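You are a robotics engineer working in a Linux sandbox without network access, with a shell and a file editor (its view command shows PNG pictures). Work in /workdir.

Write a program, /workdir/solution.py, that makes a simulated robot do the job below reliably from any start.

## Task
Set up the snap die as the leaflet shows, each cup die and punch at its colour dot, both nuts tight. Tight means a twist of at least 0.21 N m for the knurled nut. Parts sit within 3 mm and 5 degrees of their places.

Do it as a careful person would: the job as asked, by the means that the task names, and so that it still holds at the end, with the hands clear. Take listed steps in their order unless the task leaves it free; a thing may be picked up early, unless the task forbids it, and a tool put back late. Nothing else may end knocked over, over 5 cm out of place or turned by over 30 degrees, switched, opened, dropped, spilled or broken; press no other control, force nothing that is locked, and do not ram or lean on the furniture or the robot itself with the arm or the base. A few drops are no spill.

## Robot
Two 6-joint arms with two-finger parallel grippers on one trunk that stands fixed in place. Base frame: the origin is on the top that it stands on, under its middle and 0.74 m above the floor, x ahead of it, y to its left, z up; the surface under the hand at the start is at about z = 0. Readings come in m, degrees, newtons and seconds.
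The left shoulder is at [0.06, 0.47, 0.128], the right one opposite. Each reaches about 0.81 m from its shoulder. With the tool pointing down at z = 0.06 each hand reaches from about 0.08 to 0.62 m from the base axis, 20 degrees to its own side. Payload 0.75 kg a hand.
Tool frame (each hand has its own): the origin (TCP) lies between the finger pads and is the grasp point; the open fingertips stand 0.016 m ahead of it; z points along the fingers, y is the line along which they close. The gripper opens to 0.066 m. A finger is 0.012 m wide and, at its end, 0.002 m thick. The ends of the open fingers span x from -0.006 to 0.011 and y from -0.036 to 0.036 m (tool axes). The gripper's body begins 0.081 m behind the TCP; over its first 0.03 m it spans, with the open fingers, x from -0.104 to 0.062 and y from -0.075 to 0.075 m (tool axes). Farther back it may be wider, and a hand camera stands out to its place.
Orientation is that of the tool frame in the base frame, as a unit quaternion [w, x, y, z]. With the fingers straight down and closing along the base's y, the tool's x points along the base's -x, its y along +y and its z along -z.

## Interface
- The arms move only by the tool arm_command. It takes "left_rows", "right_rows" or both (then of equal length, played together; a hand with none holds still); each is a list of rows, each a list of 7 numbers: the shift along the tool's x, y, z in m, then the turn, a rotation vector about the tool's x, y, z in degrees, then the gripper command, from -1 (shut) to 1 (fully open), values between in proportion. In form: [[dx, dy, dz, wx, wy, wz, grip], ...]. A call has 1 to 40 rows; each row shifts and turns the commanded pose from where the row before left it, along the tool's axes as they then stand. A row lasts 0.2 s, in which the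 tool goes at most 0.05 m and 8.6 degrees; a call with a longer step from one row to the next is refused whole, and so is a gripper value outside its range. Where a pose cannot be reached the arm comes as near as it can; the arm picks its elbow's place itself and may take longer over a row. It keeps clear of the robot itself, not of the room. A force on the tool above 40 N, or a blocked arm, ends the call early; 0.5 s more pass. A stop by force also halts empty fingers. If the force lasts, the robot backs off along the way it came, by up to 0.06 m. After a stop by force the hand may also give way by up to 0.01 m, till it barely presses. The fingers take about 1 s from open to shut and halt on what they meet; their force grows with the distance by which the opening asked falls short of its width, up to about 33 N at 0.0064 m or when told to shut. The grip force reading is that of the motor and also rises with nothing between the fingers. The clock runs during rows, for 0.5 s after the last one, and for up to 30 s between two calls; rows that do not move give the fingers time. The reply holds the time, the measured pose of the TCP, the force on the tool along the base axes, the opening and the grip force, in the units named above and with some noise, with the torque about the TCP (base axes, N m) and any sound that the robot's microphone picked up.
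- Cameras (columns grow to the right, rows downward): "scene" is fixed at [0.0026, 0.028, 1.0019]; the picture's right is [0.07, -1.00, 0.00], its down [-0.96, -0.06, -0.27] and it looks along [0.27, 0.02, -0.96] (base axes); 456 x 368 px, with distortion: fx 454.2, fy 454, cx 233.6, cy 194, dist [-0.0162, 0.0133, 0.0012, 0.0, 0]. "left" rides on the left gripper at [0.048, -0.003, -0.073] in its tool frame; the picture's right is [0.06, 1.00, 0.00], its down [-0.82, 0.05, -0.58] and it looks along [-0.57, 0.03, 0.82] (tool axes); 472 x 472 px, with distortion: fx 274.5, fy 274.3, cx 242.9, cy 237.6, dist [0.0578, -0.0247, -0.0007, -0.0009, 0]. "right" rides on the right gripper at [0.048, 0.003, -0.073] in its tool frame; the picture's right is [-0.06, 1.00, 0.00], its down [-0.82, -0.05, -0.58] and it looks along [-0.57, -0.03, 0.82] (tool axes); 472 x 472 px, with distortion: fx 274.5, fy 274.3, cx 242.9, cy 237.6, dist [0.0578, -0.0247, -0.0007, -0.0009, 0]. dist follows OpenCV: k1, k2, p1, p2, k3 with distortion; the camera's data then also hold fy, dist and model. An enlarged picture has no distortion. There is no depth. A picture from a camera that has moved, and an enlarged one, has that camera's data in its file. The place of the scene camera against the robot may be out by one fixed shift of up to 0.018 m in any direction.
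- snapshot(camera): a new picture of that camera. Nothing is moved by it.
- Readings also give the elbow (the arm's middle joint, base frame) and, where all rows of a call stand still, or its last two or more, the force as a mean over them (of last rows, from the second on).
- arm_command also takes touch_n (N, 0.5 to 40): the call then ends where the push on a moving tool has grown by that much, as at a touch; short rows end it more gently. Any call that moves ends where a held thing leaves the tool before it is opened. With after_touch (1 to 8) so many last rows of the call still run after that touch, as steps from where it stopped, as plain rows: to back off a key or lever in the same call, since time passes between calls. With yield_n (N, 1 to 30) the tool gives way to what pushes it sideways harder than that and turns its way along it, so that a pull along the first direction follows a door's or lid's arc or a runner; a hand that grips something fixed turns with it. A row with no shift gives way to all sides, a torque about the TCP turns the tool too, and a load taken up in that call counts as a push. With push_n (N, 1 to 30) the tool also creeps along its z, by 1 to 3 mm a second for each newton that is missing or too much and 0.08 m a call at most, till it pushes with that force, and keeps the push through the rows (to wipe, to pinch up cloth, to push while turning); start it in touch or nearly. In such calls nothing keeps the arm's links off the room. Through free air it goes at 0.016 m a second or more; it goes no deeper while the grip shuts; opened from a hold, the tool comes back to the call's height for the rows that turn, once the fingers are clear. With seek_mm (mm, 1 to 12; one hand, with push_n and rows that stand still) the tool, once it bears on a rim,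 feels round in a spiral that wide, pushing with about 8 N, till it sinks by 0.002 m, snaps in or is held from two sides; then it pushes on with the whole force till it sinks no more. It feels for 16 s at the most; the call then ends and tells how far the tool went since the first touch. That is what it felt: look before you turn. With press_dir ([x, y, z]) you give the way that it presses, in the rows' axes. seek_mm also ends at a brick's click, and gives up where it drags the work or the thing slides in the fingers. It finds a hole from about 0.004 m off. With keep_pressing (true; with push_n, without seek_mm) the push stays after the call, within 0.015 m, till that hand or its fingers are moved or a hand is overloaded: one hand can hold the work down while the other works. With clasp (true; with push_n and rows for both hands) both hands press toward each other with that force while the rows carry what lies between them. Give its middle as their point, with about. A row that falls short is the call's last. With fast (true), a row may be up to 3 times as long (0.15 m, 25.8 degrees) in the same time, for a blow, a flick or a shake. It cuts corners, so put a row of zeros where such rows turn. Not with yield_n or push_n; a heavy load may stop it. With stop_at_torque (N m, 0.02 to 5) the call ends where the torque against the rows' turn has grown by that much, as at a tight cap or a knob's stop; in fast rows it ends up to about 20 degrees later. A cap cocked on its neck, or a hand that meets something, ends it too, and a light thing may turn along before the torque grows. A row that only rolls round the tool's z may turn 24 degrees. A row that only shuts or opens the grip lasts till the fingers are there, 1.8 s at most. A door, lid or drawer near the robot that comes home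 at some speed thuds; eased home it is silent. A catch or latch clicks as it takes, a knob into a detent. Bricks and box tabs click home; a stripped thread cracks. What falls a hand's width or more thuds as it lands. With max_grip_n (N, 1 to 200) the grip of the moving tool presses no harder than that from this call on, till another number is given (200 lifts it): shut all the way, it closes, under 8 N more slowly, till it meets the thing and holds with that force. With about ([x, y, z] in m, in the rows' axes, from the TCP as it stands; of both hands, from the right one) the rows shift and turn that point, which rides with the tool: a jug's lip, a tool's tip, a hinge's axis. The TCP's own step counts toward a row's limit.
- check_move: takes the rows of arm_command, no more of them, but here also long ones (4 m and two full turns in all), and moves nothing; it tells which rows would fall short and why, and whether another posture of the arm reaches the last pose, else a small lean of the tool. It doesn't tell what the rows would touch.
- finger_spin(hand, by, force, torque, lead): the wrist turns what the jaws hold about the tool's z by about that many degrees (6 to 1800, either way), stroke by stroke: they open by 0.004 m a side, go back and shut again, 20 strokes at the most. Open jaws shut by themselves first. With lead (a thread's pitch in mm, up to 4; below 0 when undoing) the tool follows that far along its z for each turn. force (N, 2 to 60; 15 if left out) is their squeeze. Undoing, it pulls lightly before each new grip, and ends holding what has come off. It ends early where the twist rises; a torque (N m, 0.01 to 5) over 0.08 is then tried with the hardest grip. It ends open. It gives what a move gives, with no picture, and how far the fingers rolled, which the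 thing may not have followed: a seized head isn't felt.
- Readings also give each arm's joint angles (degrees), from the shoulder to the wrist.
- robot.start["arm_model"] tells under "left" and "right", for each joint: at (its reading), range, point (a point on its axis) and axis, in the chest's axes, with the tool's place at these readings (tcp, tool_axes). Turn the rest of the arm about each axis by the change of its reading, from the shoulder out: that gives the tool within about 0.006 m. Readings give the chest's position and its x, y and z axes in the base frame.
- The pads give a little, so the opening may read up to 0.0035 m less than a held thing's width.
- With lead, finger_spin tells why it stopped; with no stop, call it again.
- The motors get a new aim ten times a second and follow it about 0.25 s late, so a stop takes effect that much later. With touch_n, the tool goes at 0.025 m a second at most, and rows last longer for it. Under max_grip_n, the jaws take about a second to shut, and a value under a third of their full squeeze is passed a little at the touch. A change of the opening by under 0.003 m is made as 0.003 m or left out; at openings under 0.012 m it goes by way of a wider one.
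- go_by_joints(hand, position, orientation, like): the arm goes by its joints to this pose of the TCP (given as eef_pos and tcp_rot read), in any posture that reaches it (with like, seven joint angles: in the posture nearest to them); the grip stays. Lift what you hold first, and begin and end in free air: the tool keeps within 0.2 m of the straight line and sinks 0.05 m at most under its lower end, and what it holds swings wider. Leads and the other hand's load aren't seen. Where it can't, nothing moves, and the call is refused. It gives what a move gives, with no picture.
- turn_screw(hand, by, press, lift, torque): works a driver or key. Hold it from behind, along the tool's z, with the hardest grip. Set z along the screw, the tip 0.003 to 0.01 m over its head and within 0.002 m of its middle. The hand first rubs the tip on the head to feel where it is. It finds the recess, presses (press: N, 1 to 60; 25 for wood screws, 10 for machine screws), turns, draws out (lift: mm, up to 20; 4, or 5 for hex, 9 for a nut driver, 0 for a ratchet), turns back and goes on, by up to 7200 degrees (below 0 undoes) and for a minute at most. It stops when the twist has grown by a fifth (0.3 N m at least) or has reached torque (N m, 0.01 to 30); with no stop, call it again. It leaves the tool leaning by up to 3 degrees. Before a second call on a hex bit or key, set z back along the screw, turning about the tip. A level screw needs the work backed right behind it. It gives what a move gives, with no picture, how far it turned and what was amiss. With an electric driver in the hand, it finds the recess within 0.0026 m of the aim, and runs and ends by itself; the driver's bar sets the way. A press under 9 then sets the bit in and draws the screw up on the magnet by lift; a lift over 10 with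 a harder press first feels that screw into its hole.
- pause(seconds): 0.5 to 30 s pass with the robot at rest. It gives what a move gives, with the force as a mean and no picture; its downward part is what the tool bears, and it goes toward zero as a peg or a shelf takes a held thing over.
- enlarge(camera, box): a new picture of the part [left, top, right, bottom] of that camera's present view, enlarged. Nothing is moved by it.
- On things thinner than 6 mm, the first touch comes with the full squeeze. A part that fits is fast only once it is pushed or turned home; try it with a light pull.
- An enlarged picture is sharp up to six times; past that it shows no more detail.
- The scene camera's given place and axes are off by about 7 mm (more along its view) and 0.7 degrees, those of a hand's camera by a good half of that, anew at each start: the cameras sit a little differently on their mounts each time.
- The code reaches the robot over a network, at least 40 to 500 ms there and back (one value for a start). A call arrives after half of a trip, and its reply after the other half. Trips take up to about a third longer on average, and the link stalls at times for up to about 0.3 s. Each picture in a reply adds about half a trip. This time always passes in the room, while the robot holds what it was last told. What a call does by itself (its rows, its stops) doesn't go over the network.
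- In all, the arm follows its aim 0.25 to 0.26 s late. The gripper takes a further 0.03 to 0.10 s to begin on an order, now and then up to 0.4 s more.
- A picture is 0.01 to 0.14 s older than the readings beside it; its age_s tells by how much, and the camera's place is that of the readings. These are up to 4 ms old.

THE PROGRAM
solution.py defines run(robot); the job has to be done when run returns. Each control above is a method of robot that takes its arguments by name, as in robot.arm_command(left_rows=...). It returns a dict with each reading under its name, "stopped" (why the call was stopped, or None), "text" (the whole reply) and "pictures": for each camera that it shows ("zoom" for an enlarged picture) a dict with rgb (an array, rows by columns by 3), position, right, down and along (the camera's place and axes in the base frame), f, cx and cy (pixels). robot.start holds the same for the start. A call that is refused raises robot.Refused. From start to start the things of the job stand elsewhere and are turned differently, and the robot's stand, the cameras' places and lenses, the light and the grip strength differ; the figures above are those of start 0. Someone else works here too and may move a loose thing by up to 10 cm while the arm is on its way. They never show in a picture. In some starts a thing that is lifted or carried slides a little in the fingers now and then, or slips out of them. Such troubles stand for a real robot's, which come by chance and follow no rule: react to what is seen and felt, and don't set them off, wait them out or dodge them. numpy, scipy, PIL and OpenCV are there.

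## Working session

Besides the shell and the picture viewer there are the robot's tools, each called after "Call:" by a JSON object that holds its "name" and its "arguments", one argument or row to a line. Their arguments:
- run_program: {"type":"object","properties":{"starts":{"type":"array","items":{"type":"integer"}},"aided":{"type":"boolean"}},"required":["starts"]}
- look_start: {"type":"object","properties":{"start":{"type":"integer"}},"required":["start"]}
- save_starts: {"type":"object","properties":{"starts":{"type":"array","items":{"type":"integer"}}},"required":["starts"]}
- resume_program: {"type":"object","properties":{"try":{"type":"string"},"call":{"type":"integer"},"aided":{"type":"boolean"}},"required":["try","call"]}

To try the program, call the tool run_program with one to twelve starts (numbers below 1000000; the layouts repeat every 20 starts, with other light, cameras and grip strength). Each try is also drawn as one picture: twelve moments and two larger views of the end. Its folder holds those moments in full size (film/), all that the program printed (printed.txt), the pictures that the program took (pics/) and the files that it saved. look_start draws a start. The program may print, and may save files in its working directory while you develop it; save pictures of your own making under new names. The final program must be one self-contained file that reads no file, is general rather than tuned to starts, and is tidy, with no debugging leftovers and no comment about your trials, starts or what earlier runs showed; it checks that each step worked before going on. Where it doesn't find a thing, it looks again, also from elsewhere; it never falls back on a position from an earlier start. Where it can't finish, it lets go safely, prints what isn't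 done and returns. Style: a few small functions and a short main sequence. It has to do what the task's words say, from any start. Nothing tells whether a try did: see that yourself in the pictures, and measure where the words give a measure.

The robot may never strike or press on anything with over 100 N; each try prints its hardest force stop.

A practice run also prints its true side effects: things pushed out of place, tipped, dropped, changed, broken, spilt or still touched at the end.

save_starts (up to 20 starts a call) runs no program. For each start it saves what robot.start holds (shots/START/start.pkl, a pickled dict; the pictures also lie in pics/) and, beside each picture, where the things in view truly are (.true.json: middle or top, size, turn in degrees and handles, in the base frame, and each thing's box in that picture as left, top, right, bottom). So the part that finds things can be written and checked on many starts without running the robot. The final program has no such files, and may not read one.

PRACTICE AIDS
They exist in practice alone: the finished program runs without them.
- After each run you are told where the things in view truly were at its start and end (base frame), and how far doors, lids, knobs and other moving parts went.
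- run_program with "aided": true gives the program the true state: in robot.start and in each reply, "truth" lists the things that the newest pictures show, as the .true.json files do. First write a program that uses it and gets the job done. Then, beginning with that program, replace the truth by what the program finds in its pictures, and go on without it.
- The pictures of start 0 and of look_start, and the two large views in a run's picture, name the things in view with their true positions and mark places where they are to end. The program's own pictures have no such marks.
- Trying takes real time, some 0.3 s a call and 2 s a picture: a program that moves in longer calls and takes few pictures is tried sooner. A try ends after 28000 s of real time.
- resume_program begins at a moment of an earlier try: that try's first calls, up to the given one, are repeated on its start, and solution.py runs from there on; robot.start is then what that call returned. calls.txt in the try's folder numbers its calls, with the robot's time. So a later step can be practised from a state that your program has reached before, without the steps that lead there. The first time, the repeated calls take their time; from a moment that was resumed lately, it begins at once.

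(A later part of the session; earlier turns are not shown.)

```bash
cd /workdir && cat src/d_find.py; cat dev.py; cat build.py
```

```text
# ---------------------------------------------------------------- finding parts

WORK_AREA = np.array([(-290, -425), (205, 470)])
Match = namedtuple("Match", "overlap shown pose")
Sighting = namedtuple("Sighting", "score share pose")


def glare(view, pixels):
    """How much each pixel of a window outshines the window's rim, as polished brass may."""
    green = sample(view.rgb, pixels)[..., 1]
    rim = np.percentile(np.r_[green[0], green[-1], green[:, 0], green[:, -1]], 90)
    return ramp(green - max(float(rim), 185), 6, 18)


def match_paint(view, part, pose, slack):
    """Slides the part, level and by up to slack, to where its colours best cover the picture's.
    A lid counts only where it faces up: on its side it mirrors the table."""
    middle = part.middle(pose)
    depth = view.depths(middle)
    if not 30 < depth < 520 or abs(view.pixels(middle) - view.size / 2).max() > view.size[0] * .7:
        return Match(0, 0, pose)
    scale = view.focus[0] / depth
    corners = np.clip(view.pixels(apply(pose, part.body.corners())), -150, view.size + 150)
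    low, high = corners.min(0) - 4 * scale, corners.max(0) + 4 * scale
    step = max(1, np.sqrt(np.prod(high - low)) / (36 if part.body.round else 70))
    depths, spare = view.cast(part.solids, pose, pixel_grid(low, high, step)), int(slack * scale / step + .5)
    front = depths <= depths.min(0, initial=1e6)
    painted, lid = (np.float32(front[[solid.paint == paint for solid in part.solids]].any(0)) * weight
                    for paint, weight in ((part.colour, 1), ("lid", .6 * (slant(pose) < 60))))
    around = cv2.dilate(painted, np.ones((3, 3)), iterations=int(2.5 * scale / step + 1))
    pixels = low + step * pixel_grid((-spare, -spare), np.add(painted.shape[::-1], spare), 1)
    level = (middle[2] + part.body.half[2] - view.camera[2, 3]) / np.minimum(view.rays(pixels)[..., 2], -1e-3)
    valid = np.float32(sample(view.free_depth, pixels, cv2.INTER_NEAREST) > np.minimum(level, depth + 100) - 3)
    seen, steel = (view.paint_at(paint, pixels) * valid for paint in (part.colour, "lid"))
    if part.kind in ("nut", "edge guide"):
        seen = np.maximum(seen, .85 * glare(view, pixels) * valid)
    size = [next_fast_len(length, True) for length in valid.shape]
    pictures, shapes = rfft2(np.float32([seen, steel, valid]), size), rfft2([painted, lid, around], size).conj()
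    sums = irfft2(pictures[[0, 1, 2, 2, 0]] * shapes[[0, 1, 0, 1, 2]], size)
    both, lids, shown, lids_shown, near = np.maximum(sums[:, :2 * spare + 1, :2 * spare + 1], 0)
    area = painted.sum() + lid.sum() + 1
    overlap = (both + np.minimum(lids, 4 * both)) / (.8 * (shown + lids_shown) + .2 * area + near - both)
    best = np.unravel_index(overlap.argmax(), overlap.shape)
    place = view.point_at(view.pixels(middle) + step * (np.array(best[::-1]) - spare), middle[2])
    return Match(float(overlap[best]), float(shown[best] / max(painted.sum(), 150 * (scale / step) ** 2)),
                 shift(*place - middle) @ pose)


def patches(view, colour, around, radius):
    """The middle pixel of each patch of that colour within radius that could belong to a part."""
    _, _, boxes, pixels = cv2.connectedComponentsWithStats(np.uint8((view.paint(colour) > 127) & (view.free_depth > 0)))
    for box, pixel in zip(boxes[1:], pixels[1:]):
        place, nearer = view.point_at(pixel, 25), view.point_at(pixel, min(100, view.camera[2, 3] - 25))
        area = box[cv2.CC_STAT_AREA] * (view.depths(place) / view.focus[0]) ** 2
        if (30 < area < (220 if colour == "dark" else 4000) and norm(place - view.camera[:3, 3]) < 420
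                and norm(view.point_at(pixel, BOLSTER_TOP) - DOTS, axis=1).min() > 6
                and norm(place[:2] - around[:2]) < radius and view.shows(nearer[None])[0]
                and (abs(place[:2] - WORK_AREA.mean(0)) < np.ptp(WORK_AREA, axis=0) / 2 + 30).all()):
            yield pixel


def resting_poses(view, part, attitude, pixel):
    """Where the part, turned like this and with its middle on the pixel's ray, could rest."""
    middle = part.middle(attitude)
    height = middle[2] - part.bottom(attitude)
    places, overhang = [view.point_at(pixel, height)], 2 if part.body.round else np.array([30, 60])
    if (abs(places[0] - BOARD.middle)[:2] < BOARD.half[:2] - 10).all():
        places = []
    for solid in SUPPORTS:
        place = view.point_at(pixel, height + solid.middle[2] + solid.half[2])
        if (abs(place - solid.middle)[:2] < solid.half[:2] + overhang).all():
            places.append(place)
    return [shift(*place - middle) @ attitude for place in places or [view.point_at(pixel, height)]]


def rough_poses(view, part, pixels):
    """The poses of the part that best explain these patches of colour."""
    if part.kind == "punch plate":
        for a, b in combinations([view.point_at(pixel, 30) for pixel in pixels], 2):
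            if abs(norm(a - b) - 34) < 5:
                lying = turn(z=np.degrees(np.arctan2(*(a - b)[1::-1])) - 90) @ shift(z=-16)
                yield from (match_paint(view, part, shift(*hole) @ lying, 3) for hole in (a, b))
        return
    for pixel in pixels:
        matches = sorted((match_paint(view, part, pose, 8 if part.body.round else 32) for attitude in part.attitudes()
                          for pose in resting_poses(view, part, attitude, pixel)), key=lambda match: -match.overlap)
        upright = [match for match in matches if slant(match.pose) < 1]
        for match in upright[:2] + [match for match in matches if slant(match.pose) > 1][:2]:
            yield match_paint(view, part, match.pose, 5)


def best_tilt(view, part, pose):
    """Fits the part; it may lie the other way round, and a bar may be propped up or on its side."""
    frame = pose @ shift(*part.body.middle)
    if part.body.round:
        return max((fit_edges([view], part.solids, start, (4, 4, 2.5, 6, 6, 6), frame=frame)
                    for start in part.lookalikes(pose)), key=lambda fit: fit.merit)
    tilts = [(0, 0), (0, 20), (0, -20)] + [(9, 0), (-9, 0), (0, 90)] * (part.kind == "edge guide")
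    starts = [part.tilted(pose, *tilt) for tilt in tilts]
    starts += [pose @ shift(y=y, z=z) for y in (-3, 3) for z in (-4, 4)]
    return max((fit_edges([view], part.solids, start, np.full(6, 5), (8, 6, 4, 3, 2, 2), frame)
                for start in starts), key=lambda fit: fit.merit)


def overlap_in(views, part, pose):
    """How well the views that show this place bear out that the part is there, from 0 to 1."""
    matches = [match_paint(view, part, pose, 3) for view in views]
    weights = [match.shown * ramp(norm(part.middle(pose) - view.camera[:3, 3]), 520, 150) ** 2
               for match, view in zip(matches, views)]
    return np.dot(weights, [match.overlap for match in matches]) / (sum(weights) + .1)


def rate(views, part, fit):
    return Sighting(overlap_in(views, part, fit.pose) * (.5 + .8 * fit.share), fit.share, fit.pose)


def sightings(views, part, around=np.zeros(2), radius=600):
    """All the places within radius where the views show something like the part, the best first."""
    found = []
    for view in views:
        known = [view.pixels(part.middle(pose)) for score, _, pose in found if score > .7]
        fresh = [pixel for pixel in patches(view, part.colour, around, radius)
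                 if all(norm(pixel - other) > 10 for other in known)]
        for match in rough_poses(view, part, fresh):
            place = part.middle(match.pose)
            if (match.overlap > .3 and (np.clip(place[:2], *WORK_AREA) == place[:2]).all()
                    and BOLSTER[0].distance(apply(match.pose, part.points)).min() > -6):
                found.append(rate(views, part, best_tilt(view, part, match.pose)))
    return sorted(found, key=lambda sighting: -sighting.score)


def track(view, part, slack):
    """The part, refitted near its last pose. Here its edges alone will do, for glare can bleach its colour."""
    starts = [start for pose in part.lookalikes(part.pose) for start in (match_paint(view, part, pose, slack).pose, pose)]
    fits = [fit_edges([view], part.solids, start, (3, 3, 1.5, 2, 2, 2), frame=shift(*part.middle(start))) for start in starts]
    note("ways", *[np.array([fit.merit, 100 * fit.share, 100 * rate([view], part, fit).score]) for fit in fits], quiet=True)  #D
    fit = max(fits, key=lambda fit: fit.merit)
    return Sighting(max(rate([view], part, fit).score, (fit.share - .1) * (fit.merit > 15)), fit.share, fit.pose)


def cocked(view, part, mouth):
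    """The part as it would best fit the view if it were stuck at a slant in the mouth of its hole."""
    starts = [mouth @ turn(z=yaw) @ turn(y=tilt) @ shift(z=-5) for tilt, yaw in product((15, 30), range(0, 360, 45))]
    fits = [fit_edges([view], part.solids, start, np.repeat((2, 6), 3), frame=shift(*part.middle(start))) for start in starts]
    return rate([view], part, max(fits, key=lambda fit: fit.merit))


def squared(pose):
    """The nearest attitude that has one of the pose's axes upright, and the angle to it."""
    up = pose[:3, abs(pose[2, :3]).argmax()] * np.sign(pose[2, abs(pose[2, :3]).argmax()])
    lean = Rotation.align_vectors((0, 0, 1), up)[0]
    return pose_of(lean.as_matrix() @ pose[:3, :3], 0), np.degrees(lean.magnitude())


def laid_down(part, attitude, place):
    """How a bar in this square attitude comes to lie at the place: level, or tipped over an edge."""
    points = apply(attitude, part.body.half * np.mgrid[-1:1:5j, -1:1:41j, -1:1:5j].reshape(3, -1).T)
    face = points[points[:, 2] < points[:, 2].min() + .1]
    floor = floor_under(place + face, [BOARD, BOLSTER[0], *HOLDERS])
    height, *slopes = linprog((1, 0, 0), -np.c_[np.ones(len(face)), face[:, :2]], -floor, bounds=(None, None)).x
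    tipped = turn(*np.degrees(np.arctan(slopes))[::-1] * (1, -1))
    return shift(*place[:2], height) @ tipped @ shift(z=-face[0, 2]) @ attitude @ shift(*-part.body.middle)


def settled(view, part, pose):
    """One view tells little of depth and tilt, so a part that could well rest on something is taken to do so."""
    middle, (attitude, lean) = part.middle(pose), squared(pose)
    if part.body.round:
        upright = lean < 10 and abs(attitude[2, 2]) > .5
        rests = resting_poses(view, part, attitude if upright else pose_of(pose[:3, :3], 0), view.pixels(middle))
        rests = [rest for rest in rests if part.bottom(rest) > floor_under(part.middle(rest)) - 1] or rests
        tilt, leeway = (.2, 1) if upright else (2, .15)
    else:
        rests = [laid_down(part, attitude, middle + step) for step in ((0, 0, 0), (4, 0, 0), (-4, 0, 0), (0, 4, 0), (0, -4, 0))]
        tilt, leeway = .4, .2 if lean < 2 or part.kind == "edge guide" and middle[2] < BOLSTER_TOP else .03
    ways = [norm(part.middle(rest) - middle) for rest in rests]
    if min(ways) < (7 if part.body.round else 15):
        fit = max((fit_edges([view], part.solids, rest, (3, 3, .4, tilt, tilt, 3), (6, 4, 3, 2, 2), shift(*part.middle(rest)))
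                   for way, rest in zip(ways, rests) if way < 15), key=lambda fit: fit.merit)
        if fit.share > fit_edges([view], part.solids, pose, np.full(6, .1), [2]).share - leeway:
            return fit.pose
    points = apply(pose, part.points)
    return shift(z=np.clip((floor_under(points) - points[:, 2]).max(), 0, 4)) @ pose



# ---- development helpers
import pickle, time, traceback
np.set_printoptions(precision=1, suppress=True, linewidth=200)
DEV = dict(calls=[], t=0, truth=None, shots=0, log=[])
def note(*a, quiet=False):
    f = lambda x: '%.2f' % x if isinstance(x, (float, np.floating)) else '[' + ' '.join('%.1f' % v for v in x) + ']' if isinstance(x, np.ndarray) else str(x)
    line = '%d/%.0f ' % (len(DEV['calls']), DEV['t']) + ' '.join(map(f, a))
    if DEV.get('replay'): print(line)
    else: open('log.txt', 'a').write(line + '\n')
def other_text(r):
    return ' / '.join(l for l in r['text'].split('\n') if not l.startswith(('left_', 'right_', 'time_s', 'chest', 'left joints', 'right joints', 'stops so far')))
class Watch:
    def __init__(s, robot):
        s.robot = robot; s.start = robot.start; s.Refused = robot.Refused
        for cam in ('left', 'right', 'scene'):
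            if cam not in s.start['pictures']: r = robot.snapshot(camera=cam); s.start = dict(s.start, pictures=dict(s.start['pictures'], **r['pictures']), truth=r.get('truth'))
        DEV['start'] = s.start; s.keep(s.start)
    def keep(s, r):
        DEV['t'] = r.get('time_s', DEV['t'])
        T = r.get('truth'); T = (T['things'] if isinstance(T, dict) else T) or []
        if T:
            DEV['truth'] = T
            if 'B' in DEV: watch_die(T)
            for t in T:
                if t['name'] == 'die bolster' and 'B' not in DEV: DEV['B'] = np.array(t['centre']) * [1000, 1000, 0]
    def __getattr__(s, name):
        def call(**k):
            r = getattr(s.robot, name)(**k); s.keep(r)
            c = dict(r); c['pictures'] = {n: dict(p, rgb=store(p['rgb'], n)) for n, p in r.get('pictures', {}).items()}
            c['text'] = other_text(r); DEV['calls'].append((name, k, c))
            if name == 'arm_command' and (other_text(r) or r['stopped']) and 'touch_n' not in k and 'stop_at_torque' not in k: note('  >>', r['stopped'], other_text(r)[:300])
            if len(DEV['calls']) % 100 == 0: finish()
            return r
        return call
def watch(robot): return Watch(robot)
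def finish():
    if not DEV.get('replay'): pickle.dump((DEV['start'], DEV['calls']), open('calls.pkl', 'wb')); pickle.dump(DEV.get('cases', []), open('cases.pkl', 'wb'))
NM = {'cup die': 'cup die', 'punch': 'snap punch', 'nut': 'knurled nut', 'spring': 'die spring', 'edge guide': 'edge guide', 'punch plate': 'punch plate'}
HT = {'cup die': 25, 'punch': 50, 'spring': 45, 'nut': 14, 'edge guide': 14, 'punch plate': 16}
def truth_error(bench, part, pose):
    c = apply(pose, (0, 0, HT[part.kind] / 2)); T = [t for t in DEV['truth'] or [] if t['name'] == NM[part.kind]]
    if not T or 'B' not in DEV: return 'at(%.0f %.0f %.0f) t%.0f' % (*c, slant(pose))
    t = min(T, key=lambda t: norm(np.array(t['centre']) * 1000 - DEV['B'] - c))
    return 'E(%.1f %.1f %.1f) t%.0f:%d' % (*(c - np.array(t['centre']) * 1000 + DEV['B']), slant(pose), t['tilt'])
def truth_held(bench, arm): return truth_error(bench, arm.held, arm.pose() @ arm.grasp)
def shot(view, part, pose, tag):
    solids = getattr(part, 'solids', part); n = len(DEV['calls'])
    if not len(visible_edges(view, solids, pose)[0]): im = cv2.resize(np.uint8(view.rgb[::-1, ::-1, ::-1]), (400, 400))
    else: im = overlay(view, [(solids, pose)], 3, pad=25, size=400)
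    cv2.putText(im, f'{n} {tag}', (3, 16), 0, .6, (0, 0, 255), 2)
    cv2.imwrite(DEV.get('replay', '') + f's{n:04d}_{tag}.jpg', im)
def overlay(view,items,scale=3,box=None,pad=12,size=None):
    im=cv2.resize(np.uint8(view.rgb[...,::-1]),None,fx=scale,fy=scale,interpolation=cv2.INTER_CUBIC); U=[]
    for k,(solids,pose) in enumerate(items):
        P,_=visible_edges(view,solids,pose)
        if not len(P): continue
        u=view.pixels(apply(pose,P)); U.append(u)
        for p in u: cv2.circle(im,tuple(np.int32(((p+.5)*scale-.5)*16)),14,[(255,0,255),(255,255,0),(0,0,255)][k%3],-1,cv2.LINE_AA,4)
    if box is None and U:
        U=np.vstack(U); c=(U.min(0)+U.max(0))/2; r=(U.max(0)-U.min(0)).max()/2+pad; box=[*(c-r),*(c+r)]
    if box is not None:
        x0,y0,x1,y1=np.int32(np.array(box)*scale); b=400*scale
        im=cv2.copyMakeBorder(im,b,b,b,b,cv2.BORDER_CONSTANT)[y0+b:y1+b,x0+b:x1+b]
    im=im[::-1,::-1].copy()
    return cv2.resize(im,(size,size),interpolation=cv2.INTER_AREA) if size else im
def watch_die(T):
    b = DEV.get('bench')
    for t in T:
        c = np.array(t['centre']) * 1000 - DEV['B']
        if t['name'] == 'cup die' and b and sum(p.kind == 'cup die' for p in b.fitted) == 3 and (abs(c[2] - 33) > 1.6 or t['tilt'] > 4):
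            now = np.r_[c, t['tilt']]
            if abs(now - DEV.get('cup', 0)).max() > 5: DEV['cup'] = now; note('!! cup', now)
        if t['name'] == 'die bolster':
            now = np.r_[c[:2], (t['yaw'] + 180) % 180 - 90]
            if abs(now - DEV.get('bolster', np.zeros(3))).max() > 1.5: DEV['bolster'] = now; note('!! bolster', now)
def nut_truth(arm):
    N = [t for t in DEV['truth'] or [] if t['name'] == 'knurled nut']
    if not N: return ''
    t = min(N, key=lambda t: norm(np.array(t['centre']) * 1000 - DEV['B'] - arm.pose()[:3, 3]))
    DEV['yaw'] = t['yaw']
    return 'nut y%d z%.0f' % (t['yaw'], t['centre'][2] * 1000)
def keep_case(arm, view):
    if DEV.get('replay') or not DEV['truth']: return
    T = [t for t in DEV['truth'] if t['name'] == NM[arm.held.kind]]
    DEV.setdefault('cases', []).append(dict(call=len(DEV['calls']), kind=arm.held.kind, colour=arm.held.colour, tool=arm.pose(), first=arm.first_grasp, opening=arm.opening, side=arm.side, camera=view.camera, white=view.white, truth=T, B=DEV['B']))
def store(rgb, cam):
    if DEV.get('replay'): return None
    import os; os.makedirs('own', exist_ok=True)
    f = os.path.abspath('own/%04d_%s.png' % (len(DEV['calls']) + 1, cam)); cv2.imwrite(f, rgb, [cv2.IMWRITE_PNG_COMPRESSION, 1]); return 'own/' + os.path.basename(f)
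def as_module(G):
    import sys, types
    m = types.ModuleType('sol'); m.__dict__.update(G); sys.modules['sol'] = m
    for n in ('Bench', 'Arm', 'Part', 'Solid', 'Calibration'): G[n].__module__ = 'sol'
def go_on(robot):
    import base64, zlib
    as_module(globals()); bench, plan_, DEV['B'] = pickle.loads(zlib.decompress(base64.b64decode(DEV['state']))); DEV['bench'] = bench
    plan_ = [[(s[0], np.array([s[1], s[2], s[0].seat_level], float)) if len(s) == 3 else s for s in steps] for steps in plan_]
    for arm in bench.arms: arm.robot = robot
    try:
        if bench.fitted.get(plan_[1][0][0]) is not None:
            build(bench, plan_[1])
            if bench.loose or DEV.get('strip'): strip(bench, plan_[1]); set_up(bench, *plan_)
        else: set_up(bench, *plan_)
    except Trouble as t: print('Stopped', t)
    for arm in bench.arms: bench.park(arm)
    print('loose', [p.name for p in bench.loose])
# build.py dev|final [python lines for dev]
import sys,glob,re
s=''.join(open(f).read() for f in sorted(glob.glob('/workdir/src/*.py')))
if sys.argv[1]=='final': s=''.join(l for l in s.splitlines(True) if not l.rstrip().endswith('#D'))
else: s+=open('/workdir/dev.py').read()+'\n'.join(open(a).read() if a.endswith('.txt') else a for a in sys.argv[2:])+'\n'
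open('/workdir/solution.py','w').write(s); compile(s,'solution.py','exec')
```

```bash
cd /workdir && python build.py dev state_039_start1015_468.txt && wc -c solution.py
```

```text
120964 solution.py
```

Call:
{"name": "resume_program", "arguments": {
  "try": "039_start1015",
  "call": 468,
  "aided": true
}}

```text
start 1015: the program ran to its end; ended at 1744 s after 262 calls; force stops 10, the hardest at 53 N; side effects: none; picture: runs/040_start1015/film.png
truly, at the start (base frame, m): cup die middle [0.285, 0.18, 0.024], turned -90.0 degrees; snap punch middle [0.352, -0.334, 0.034], turned -19.0 degrees; cup die middle [0.218, 0.151, 0.022], turned 169.0 degrees; snap punch middle [0.41, -0.137, 0.034], turned -86.0 degrees; cup die middle [0.253, 0.323, 0.022], turned -62.0 degrees; snap punch middle [0.439, -0.285, 0.034], turned -72.0 degrees; die spring middle [0.436, 0.268, 0.032], turned -109.0 degrees; die spring middle [0.349, 0.145, 0.032], turned 65.0 degrees; edge guide middle [0.204, -0.113, 0.016], turned 144.0 degrees; punch plate middle [0.474, 0.042, 0.021], turned -88.0 degrees; knurled nut middle [0.263, -0.19, 0.016], turned -25.0 degrees; knurled nut middle [0.236, -0.24, 0.016], turned -167.0 degrees; die bolster middle [0.315, -0.045, 0.057], turned -90.0 degrees; snap die kit board middle [0.345, -0.045, 0.025], turned -90.0 degrees; snap die leaflet middle [0.612, -0.045, 0.133], turned -90.0 degrees
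truly, at the end (base frame, m): snap punch middle [0.227, 0.053, 0.081], turned 33.0 degrees; cup die middle [0.22, 0.02, 0.033], turned -174.0 degrees; snap punch middle [0.221, 0.019, 0.079], turned -73.0 degrees; cup die middle [0.294, -0.1, 0.019], turned 32.0 degrees; snap punch middle [0.214, -0.015, 0.079], turned -26.0 degrees; die spring middle [0.237, 0.102, 0.054], turned -144.0 degrees; die spring middle [0.202, -0.064, 0.054], turned 32.0 degrees; edge guide middle [0.256, 0.012, 0.038], turned 78.0 degrees; punch plate middle [0.22, 0.019, 0.084], turned -102.0 degrees; knurled nut middle [0.237, 0.103, 0.106], turned 22.0 degrees; knurled nut middle [0.232, -0.234, 0.016], turned -157.0 degrees; orange t-shirt middle [0.351, -0.568, 0.038], its own corners (two of the hem, then the upper outer ends) [[0.359, -0.648, 0.006], [0.347, -0.577, 0.005], [0.449, -0.519, 0.005], [0.275, -0.623, 0.005]], the middle of its top edge [0.375, -0.481, 0.012], 20% lying open; pressing basket middle [0.36, -0.572, 0.05], turned 0.0 degrees; die bolster middle [0.228, 0.018, 0.057], turned -102.0 degrees; snap die kit board middle [0.338, -0.037, 0.025], turned -90.0 degrees
nut: it slipped out of the fingers
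nut: it did not come loose
nut: it slipped out of the fingers
nut: the arm was stopped on its way
nut: it is not where it was
nut: the arm was stopped on its way
nut: the arm was stopped on its way
nut: the arm was stopped on its way
nut: the arm was stopped on its way
nut: the arm was stopped on its way
nut: the arm was stopped on its way
nut: the arm was stopped on its way
nut: the arm was stopped on its way
Stopped the nut could not be moved as needed
loose ['red cup die', 'nut', 'nut']
```

```bash
cd /workdir; ls runs/040_start1015 | head -20; cut -c1-190 runs/040_start1015/log.txt | head -110
```

```text
calls.pkl
calls.txt
cases.pkl
film
film.png
log.txt
own
pics
printed.txt
s0002_die.jpg
s0005_die.jpg
s0008_inspect.jpg
s0010_die.jpg
s0072_die.jpg
s0072_seated.jpg
s0075_die.jpg
s0075_seated.jpg
s0077_track.jpg
s0091_inspect.jpg
s0094_inspect.jpg
0/1057 !! cup [-2.0 26.0 44.0 2.0]
2/1057 die 0.62 262.76 [-0.5 -0.1 1.1 0.0 0.0 0.0]
5/1066 die 0.56 210.66 [0.4 -0.3 0.6 0.0 -0.0 0.2]
5/1066 check green cup die [74.9 100.0] [84.1 100.0] E(0.5 0.6 0.1) t0:0
5/1066 check red cup die [34.7 100.0] [21.0 100.0] E(-5.7 7.6 -10.9) t0:2
5/1066 check yellow cup die [78.1 100.0] [75.9 100.0] E(0.4 -0.4 0.1) t0:0
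5/1066 check edge guide [0.0 0.0] [0.0 0.0] E(-0.6 -0.3 0.6) t0:0
5/1066 check yellow punch [40.7 100.0] [51.0 100.0] E(-0.6 -0.4 -0.4) t0:0
5/1066 check green punch [39.8 100.0] [81.2 100.0] E(0.5 0.6 -0.4) t0:0
5/1066 check red punch [85.3 100.0] [81.7 100.0] E(0.3 -0.4 -2.4) t0:2
5/1066 == take_off nut [-7.4 -85.4 102.1]
8/1080 ways [44.1 81.2 77.6] [43.7 80.8 77.4] [26.2 50.0 58.2] [27.5 51.0 58.5]
8/1080 inspect 0.84 0.78 E(-0.2 0.2 -0.0) t0:0
10/1084 die 0.71 122.50 [0.4 -0.3 -0.5 0.0 -0.0 -0.0]
10/1084   reach [-0.5 0.3 -27.5 0.1 0.1 -0.2] [0.1 0.7 -0.2 0.0 0.3 0.4]
11/1087   reach [-0.1 -0.0 -1.3 -0.1 -0.0 -0.2] [0.1 0.8 -0.1 -0.0 0.3 0.5]
13/1090   reach [0.8 -0.2 1.5 1.5 -0.2 -0.2] [0.1 0.8 -0.1 -0.0 0.3 0.5]
14/1092   reach [0.5 -0.3 0.2 0.1 0.1 0.3] [0.0 0.8 -0.1 0.1 0.3 0.2]
16/1094   grip [0.5 0.8 0.4] 26.80 31.80 0.01 nut y126 z99
17/1098 undo -149.18 [0.7 0.6 -0.7] 26.80 -0.01 nut y62 z100
19/1102   reach [0.4 0.3 -1.1 0.2 0.1 0.4] [0.0 0.8 -0.1 0.1 0.3 0.2]
21/1104   grip [0.1 1.0 -1.1] 27.60 32.30 0.01 nut y61 z100
22/1107 undo -149.70 [0.5 0.3 -1.8] 27.60 -0.04 nut y-2 z101
24/1112   reach [0.4 0.2 -2.0 0.3 0.2 0.3] [0.0 0.8 -0.1 0.1 0.3 0.2]
25/1114   reach [0.8 -0.2 0.8 0.0 -0.2 -0.1] [0.0 0.8 -0.2 -0.0 0.3 0.3]
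27/1116   grip [0.2 0.5 0.9] 27.80 32.10 -0.02 nut y-3 z101
28/1120 undo -150.46 [0.1 0.4 0.0] 27.80 -0.05 nut y-64 z102
30/1124   reach [0.1 -0.1 -0.5 0.0 -0.2 0.6] [0.0 0.8 -0.2 -0.0 0.3 0.3]
32/1126   grip [-0.2 -0.0 -0.8] 27.20 31.90 -0.01 nut y-64 z102
33/1129 undo -150.24 [-0.6 0.3 -1.5] 26.80 -0.01 nut y-122 z103
35/1133   reach [-0.4 0.4 -1.7 0.0 -0.2 0.7] [0.0 0.8 -0.2 -0.0 0.3 0.3]
36/1136   reach [-0.8 -0.1 0.4 0.1 0.1 -0.3] [0.0 0.7 -0.1 0.0 0.3 0.5]
38/1138   grip [0.1 -0.2 0.4] 26.80 32.10 0.00 nut y-122 z103
39/1141 undo -150.75 [-0.2 -0.0 -0.8] 26.80 0.01 nut y173 z104
41/1146   reach [-0.2 -0.2 -1.0 0.1 0.0 0.5] [0.0 0.7 -0.1 0.0 0.3 0.5]
43/1148   grip [0.1 -0.3 -1.1] 27.80 31.70 -0.02 nut y173 z104
44/1151 undo -149.94 [-0.3 0.0 -1.7] 27.80 -0.02 nut y112 z105
46/1155   reach [0.7 -1.0 -2.3 0.1 0.0 0.3] [0.0 0.7 -0.1 0.0 0.3 0.5]
47/1158   reach [0.3 -0.6 0.4 0.1 -0.0 -0.3] [-0.0 0.6 -0.1 0.0 0.3 0.5]
49/1160   grip [-0.3 -0.6 0.6] 27.40 31.70 -0.01 nut y112 z105
50/1163 undo -150.53 [-0.8 -0.1 -0.4] 27.20 -0.02 nut y54 z106
52/1167   reach [1.3 -0.6 -0.6 0.1 -0.1 0.4] [-0.0 0.6 -0.1 0.0 0.3 0.5]
53/1170   reach [0.9 -0.7 0.3 -0.0 0.0 0.1] [-0.1 0.6 -0.1 0.0 0.4 0.3]
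54/1172   reach [0.7 -0.6 -0.3 0.1 0.1 -0.0] [-0.2 0.6 -0.1 0.1 0.3 0.2]
56/1174   grip [0.1 0.1 0.1] 26.60 32.10 -0.02 nut y53 z106
57/1178 undo -150.81 [0.3 0.5 -1.3] 26.60 0.02 nut y-8 z107
59/1182   reach [0.2 0.0 -1.8 0.1 0.0 0.4] [-0.2 0.6 -0.1 0.1 0.3 0.2]
61/1184   grip [0.3 0.4 -2.0] 27.80 32.00 0.03 nut y-8 z107
62/1187 undo -149.89 [-0.1 0.7 -2.9] 27.80 0.04 nut y-69 z108
64/1192   reach [-0.4 -0.7 -3.2 -0.1 -0.0 0.6] [-0.2 0.6 -0.1 0.1 0.3 0.2]
65/1194   reach [0.0 0.2 1.0 0.1 -0.1 0.0] [-0.2 0.6 -0.1 0.1 0.3 0.2]
67/1196   grip [0.1 0.0 1.0] 27.60 31.50 0.02 nut y-68 z107
68/1199 undo -150.43 [0.1 0.4 0.3] 27.60 -0.02 nut y-129 z107
72/1204 die 0.55 137.18 [0.9 -0.5 0.7 0.0 -0.0 -0.0]
72/1204 seated 0.82 0.92 [-0.7 -0.1 7.3 0.1 -0.8 -0.0] E(0.9 -0.5 -6.3) t0:0
75/1217 die 0.62 87.58 [0.7 -0.0 1.1 0.0 -0.0 -0.1]
75/1217 seated 0.85 0.96 [-0.7 -0.4 6.5 0.4 -0.4 0.0] E(0.6 -0.0 -5.9) t0:0
75/1217 move right False 0.03 [-7.3 -88.4 119.1] [0.0 0.0 -1.0] [-79.5 -203.0 28.5] [-0.0 0.0 -1.0]
77/1222 ways [45.0 83.6 92.1] [45.0 83.6 92.1] [24.4 49.0 67.4] [24.4 49.0 67.4]
77/1222 track 0.92 E(-0.1 -0.8 -0.0) t1:0
77/1222   reach [0.5 -0.9 -10.4 -0.0 -0.2 0.2] [-0.3 0.7 -0.4 0.0 0.5 0.3]
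78/1225   reach [-0.3 -0.5 -0.3 -0.1 0.0 0.1] [-0.2 0.7 -0.4 0.0 0.5 0.3]
79/1226 grasp [0.5 0.4 -0.9 -0.1 0.0 0.1]
81/1229 lifted 27.60 [3.1 -0.0 20.4]
82/1232   >> stopped in row 13 (right hand): the held thing left the tool; the commanded pose is now the measured one heard: thud / stopped in row 13 (right hand): the held thing left the to
82/1232 TROUBLE it slipped out of the fingers
89/1250 find nut 0.79 E(1.0 0.2 -3.6) t2:0
89/1250 == take_off nut [-78.0 -196.8 14.9]
91/1256 ways [46.4 84.0 74.6] [45.5 82.9 74.1] [24.8 49.0 55.4] [25.4 49.4 55.6]
91/1256 inspect 0.81 0.75 E(0.1 -0.3 -0.2) t0:0
91/1256 == take_off nut [-7.2 85.0 102.6]
94/1268 ways [36.4 72.4 79.9] [37.6 73.7 80.8] [21.0 46.1 62.8] [20.9 45.8 62.8]
94/1268 inspect 0.87 0.81 E(-0.3 -0.3 -0.3) t0:0
96/1272 die 0.64 111.35 [0.1 -0.1 0.6 0.0 0.0 -0.1]
96/1272   reach [-0.8 0.5 -25.5 -0.4 0.1 0.0] [0.2 0.7 0.4 -0.0 -0.2 0.3]
97/1275   reach [-0.4 -0.3 1.3 -0.1 -0.0 0.0] [0.2 0.6 0.4 -0.0 -0.2 0.3]
99/1278   reach [-0.3 -0.8 4.4 0.5 0.3 -0.1] [0.2 0.6 0.4 -0.0 -0.2 0.3]
100/1280   reach [-0.9 -0.0 0.1 -0.0 -0.1 -0.1] [0.1 0.5 0.5 -0.0 -0.3 0.3]
102/1283   grip [-1.4 1.3 -1.0] 26.80 32.00 0.01 nut y114 z99
103/1285   >> stopped in row 6 (left hand): the held thing left the tool; the commanded pose is now the measured one stopped in row 6 (left hand): the held thing left the tool; the commanded
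103/1285 undo 28.65 [-12.4 -13.3 -2.8] 0.00 0.00 nut y114 z99
104/1288 !! bolster [-2.0 0.0 0.0]
105/1288   reach [-19.6 -11.4 -4.9 -1.0 1.7 -1.6] [0.1 0.5 0.5 -0.0 -0.3 0.3]
105/1291 !! bolster [0.0 0.0 0.0]
106/1291   reach [-17.2 -6.4 -3.5 0.6 2.0 -1.9] [-0.3 0.8 0.4 -0.4 0.5 0.5]
107/1293   reach [8.1 2.2 0.4 0.3 -0.9 1.1] [-0.0 1.0 0.1 0.1 0.5 0.2]
108/1296   reach [6.2 1.1 1.2 -0.3 -0.5 1.3] [0.2 1.0 -0.0 0.2 0.4 -0.1]
111/1300   grip [3.8 -1.8 0.3] 27.20 31.80 -0.04 nut y113 z99
112/1304 undo -151.32 [0.7 -2.8 -0.5] 26.80 -0.05 nut y56 z100
114/1308   reach [5.2 0.6 -0.3 -0.3 -0.6 0.3] [0.3 1.0 -0.1 0.2 0.3 -0.2]
115/1310   reach [2.0 1.2 0.6 -0.3 -0.4 0.5] [0.3 0.8 0.2 0.3 -0.1 -0.4]
116/1313   reach [1.6 -0.1 0.3 -0.0 -0.1 -0.0] [0.3 0.8 0.1 0.3 -0.0 -0.3]
117/1315   reach [0.1 -0.1 0.7 -0.2 -0.2 0.2] [0.3 0.8 0.1 0.3 -0.1 -0.4]
119/1317   grip [0.1 0.0 1.0] 27.80 31.90 -0.01 nut y56 z100
120/1321 undo -149.66 [0.7 1.3 0.2] 26.80 -0.05 nut y-14 z101
122/1326   reach [0.1 0.6 -0.3 -0.0 -0.2 -0.1] [0.3 0.8 0.1 0.3 -0.1 -0.4]
124/1328   grip [-0.7 0.4 -0.5] 27.40 32.10 0.06 nut y-17 z101
124/1331 !! bolster [-2.0 -4.0 0.0]
125/1331 undo -150.52 [1.4 5.3 -1.8] 26.80 -0.03 nut y-86 z102
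126/1336 !! bolster [-3.0 -10.0 -1.0]
127/1336   reach [0.2 2.0 -2.0 0.3 -0.3 -0.1] [0.3 0.8 0.1 0.3 -0.1 -0.4]
127/1339 !! bolster [-3.0 -12.0 -1.0]
128/1339   reach [2.8 2.4 -1.3 0.5 -0.2 0.0] [0.3 0.9 0.1 0.4 0.1 -0.3]
129/1341   reach [3.3 2.8 -0.9 0.2 -0.1 0.5] [0.3 0.9 0.2 0.4 0.0 -0.4]
130/1344   reach [2.8 2.6 1.4 0.4 -0.4 0.2] [0.3 0.8 0.2 0.4 0.1 -0.4]
132/1349 !! bolster [-1.0 -13.0 0.0]
133/1349   grip [8.5 7.2 -1.9] 26.80 32.30 0.00 nut y-103 z102
133/1352 !! bolster [1.0 -7.0 1.0]
134/1352 undo -149.85 [-2.3 -5.6 -3.7] 26.80 -0.09 nut y-162 z104
134/1354 !! bolster [1.0 -10.0 2.0]
```

View /workdir/runs/040_start1015/film.png

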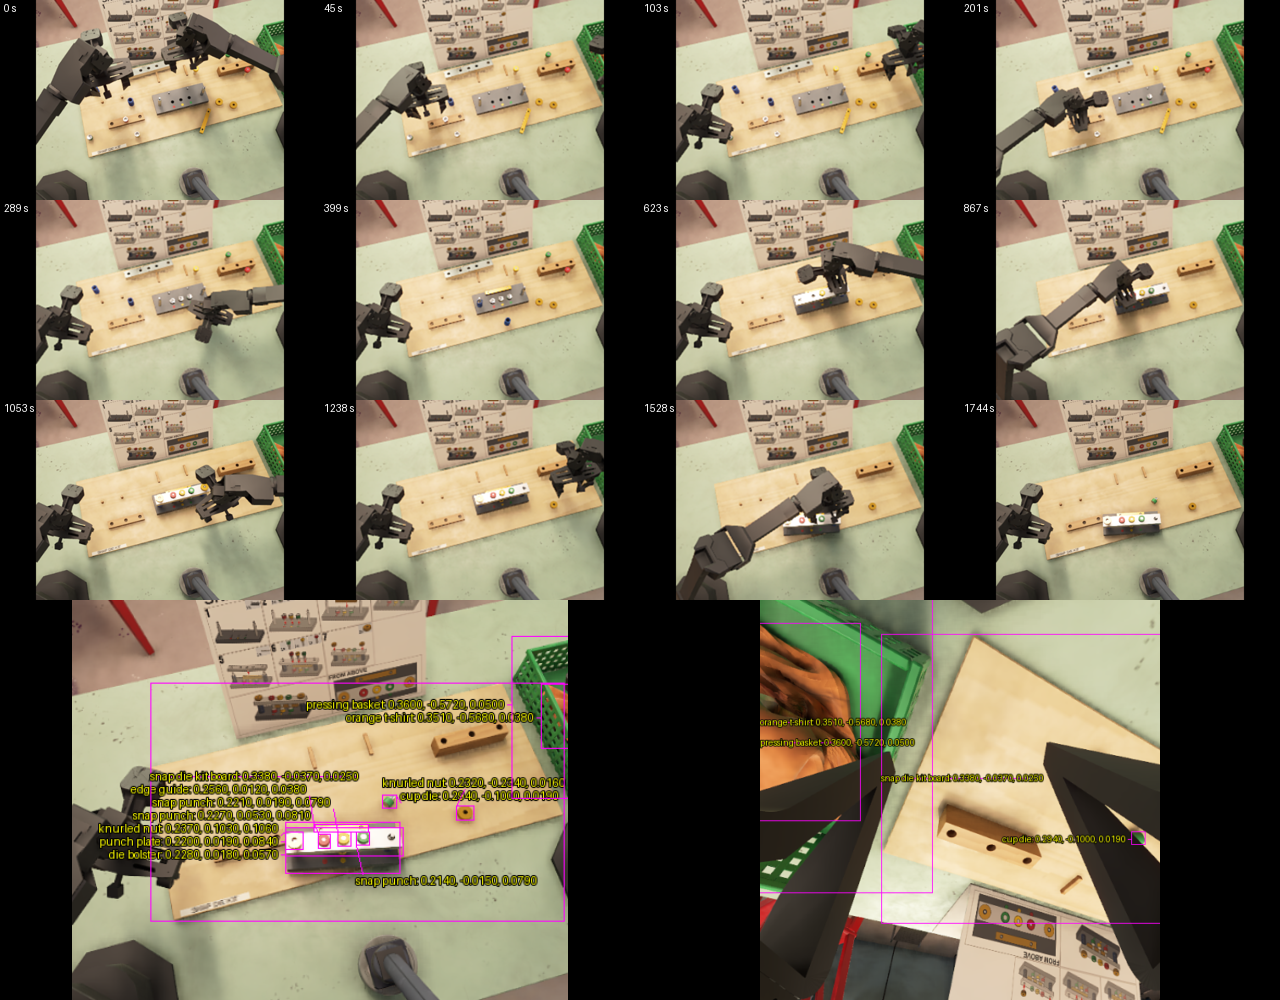

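```bash
cd /workdir && cut -c1-170 runs/040_start1015/log.txt | sed -n '110,260p' | grep -v ' reach ' | head -90
```

```text
134/1354 !! bolster [1.0 -10.0 2.0]
135/1358 !! bolster [0.0 -13.0 2.0]
137/1362 !! bolster [1.0 -7.0 2.0]
142/1369   grip [-4.9 -2.3 -2.3] 27.20 31.90 -0.04 nut y38 z103
142/1371 !! bolster [0.0 -9.0 3.0]
143/1371   >> stopped in row 5 (left hand): the held thing left the tool; the commanded pose is now the measured one stopped in row 5 (left hand): the held thing left the
143/1371 undo 56.72 [-14.7 -7.1 -4.3] 0.00 0.00 nut y-4 z103
151/1387   grip [1.3 0.7 -1.4] 27.80 32.20 -0.01 nut y31 z103
152/1390 undo -151.02 [2.9 1.1 -3.5] 26.80 -0.11 nut y-16 z104
152/1391 !! bolster [2.0 -9.0 4.0]
158/1401   grip [0.2 0.5 -2.7] 27.80 31.70 -0.02 nut y-17 z104
159/1405 undo -149.79 [2.8 2.0 -2.0] 26.80 -0.05 nut y-90 z105
164/1414   grip [-0.7 1.4 -1.3] 27.60 31.80 0.03 nut y-89 z105
164/1417 !! bolster [3.0 -9.0 6.0]
165/1417 undo -149.93 [4.4 4.9 1.3] 25.80 -0.11 nut y-156 z107
165/1419 !! bolster [8.0 -9.0 7.0]
166/1422 !! bolster [4.0 -9.0 6.0]
169/1424   grip [-0.5 0.5 -3.7] 26.80 32.00 -0.02 nut y-156 z106
169/1427 !! bolster [13.0 -18.0 1.0]
170/1427   >> stopped in row 11 (left hand): the held thing left the tool; the commanded pose is now the measured one stopped in row 11 (left hand): the held thing left t
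170/1427 undo -98.44 [4.5 3.5 -8.3] 0.00 0.04 nut y-16 z108
170/1428 !! bolster [16.0 -19.0 1.0]
171/1430 !! bolster [11.0 -18.0 1.0]
174/1432 die 0.14 -71.74 [-3.0 -0.4 -1.1 0.0 -0.0 -0.2]
174/1432 seated 0.10 0.19 [-0.1 0.1 -1.8 -0.0 -0.0 -0.0] E(-9.6 10.9 -7.4) t0:9
176/1437 die 0.16 -48.72 [-0.5 -0.3 -2.0 -0.0 0.0 1.5]
176/1437 seated 0.16 0.30 [0.1 -0.0 -0.3 0.0 0.1 -0.0] E(-9.6 10.9 -7.4) t0:9
178/1443 die 0.18 -47.39 [-0.9 0.5 -1.1 0.0 -0.0 0.1]
178/1443 seated 0.19 0.09 [0.1 0.3 2.4 -0.2 0.0 0.0] E(-9.6 10.9 -7.4) t0:9
180/1448 die 0.16 -75.82 [-2.9 -0.0 0.5 0.0 0.0 0.8]
180/1448 seated 0.12 0.17 [0.1 -0.1 3.9 0.0 0.0 -0.0] E(-9.6 10.9 -7.4) t0:9
180/1448 TROUBLE it did not come loose
180/1448 == take_off nut [-7.6 84.9 102.1]
182/1458 ways [11.2 44.0 59.2] [3.3 33.8 21.3] [-2.5 28.0 48.0] [-5.4 25.9 20.7]
182/1458 inspect 0.65 0.59 E(0.0 -3.9 -7.9) t0:9
182/1458 move left False 0.64 [2.5 68.8 112.5] [-0.1 0.0 -1.0] [-100.0 198.6 29.4] [-0.1 0.0 -1.0]
184/1464 ways [18.1 52.6 67.2] [20.2 55.6 68.5] [0.3 30.3 53.2] [3.7 33.0 52.7]
184/1464 track 0.68 E(0.8 -1.1 -1.6) t6:9
186/1468 grasp [-0.0 0.4 -1.6 -0.0 -0.2 0.2]
187/1471 !! bolster [14.0 -10.0 10.0]
188/1471 lifted 28.20 [4.6 0.0 21.6]
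188/1473 !! bolster [-88.0 63.0 -12.0]
189/1473   >> stopped in row 8 (left hand): the force on the tool passed its limit at 40 N (the readings are from after the stop); the commanded pose is now the measured 
189/1473 TROUBLE it slipped out of the fingers
196/1492 find nut 0.57 E(14.4 -123.3 -82.6) t74:0
196/1492 == take_off nut [-61.3 24.2 24.1]
197/1503   >> stopped in row 22 (left hand): the force on the tool passed its limit at 42 N (the readings are from after the stop); the commanded pose is now the measured
197/1503 TROUBLE the arm was stopped on its way
197/1503 == take_off nut [-61.3 24.2 24.1]
199/1512 ways [-7.3 23.3 1.3] [-8.2 22.4 0.0] [-4.8 24.5 1.0] [-4.9 24.4 0.0]
199/1512 inspect 0.07 0.01 E(12.3 -131.8 -82.7) t73:0
201/1516 ways [-26.3 5.6 0.0] [-32.4 0.0 0.0] [-18.7 8.5 0.0] [-22.0 5.5 0.0]
201/1516 inspect 0.06 0.00 E(16.6 -139.1 -82.7) t75:0
201/1516 TROUBLE it is not where it was
249/1660 find nut 0.97 E(-0.6 -0.6 -0.1) t2:0
249/1660 find nut 0.46 E(24.4 -73.0 -84.7) t91:0
249/1660 == take_off nut [-51.4 74.0 21.2]
251/1683   >> stopped in row 15 (left hand): the force on the tool passed its limit at 52 N (the readings are from after the stop); the commanded pose is now the measured
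251/1683 TROUBLE the arm was stopped on its way
251/1683 == take_off nut [-51.4 74.0 21.2]
252/1691   >> stopped in row 5 (left hand): the force on the tool passed its limit at 53 N (the readings are from after the stop); the commanded pose is now the measured 
252/1691 TROUBLE the arm was stopped on its way
252/1691 == take_off nut [-51.4 74.0 21.2]
253/1698   >> stopped in row 5 (left hand): the force on the tool passed its limit at 53 N (the readings are from after the stop); the commanded pose is now the measured 
253/1698 TROUBLE the arm was stopped on its way
253/1698 == take_off nut [-51.4 74.0 21.2]
254/1706   >> stopped in row 5 (left hand): the force on the tool passed its limit at 47 N (the readings are from after the stop); the commanded pose is now the measured 
254/1706 TROUBLE the arm was stopped on its way
254/1706 == take_off nut [-51.4 74.0 21.2]
255/1714   >> stopped in row 5 (left hand): the force on the tool passed its limit at 46 N (the readings are from after the stop); the commanded pose is now the measured 
255/1714 TROUBLE the arm was stopped on its way
255/1714 == take_off nut [-51.4 74.0 21.2]
256/1721   >> stopped in row 5 (left hand): the force on the tool passed its limit at 44 N (the readings are from after the stop); the commanded pose is now the measured 
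256/1721 TROUBLE the arm was stopped on its way
256/1721 == take_off nut [-51.4 74.0 21.2]
257/1730   >> stopped in row 9 (left hand): the force on the tool passed its limit at 44 N (the readings are from after the stop); the commanded pose is now the measured 
257/1730 TROUBLE the arm was stopped on its way
257/1730 == take_off nut [-51.4 74.0 21.2]
258/1739   >> stopped in row 10 (left hand): the force on the tool passed its limit at 44 N (the readings are from after the stop); the commanded pose is now the measured
258/1739 TROUBLE the arm was stopped on its way
```

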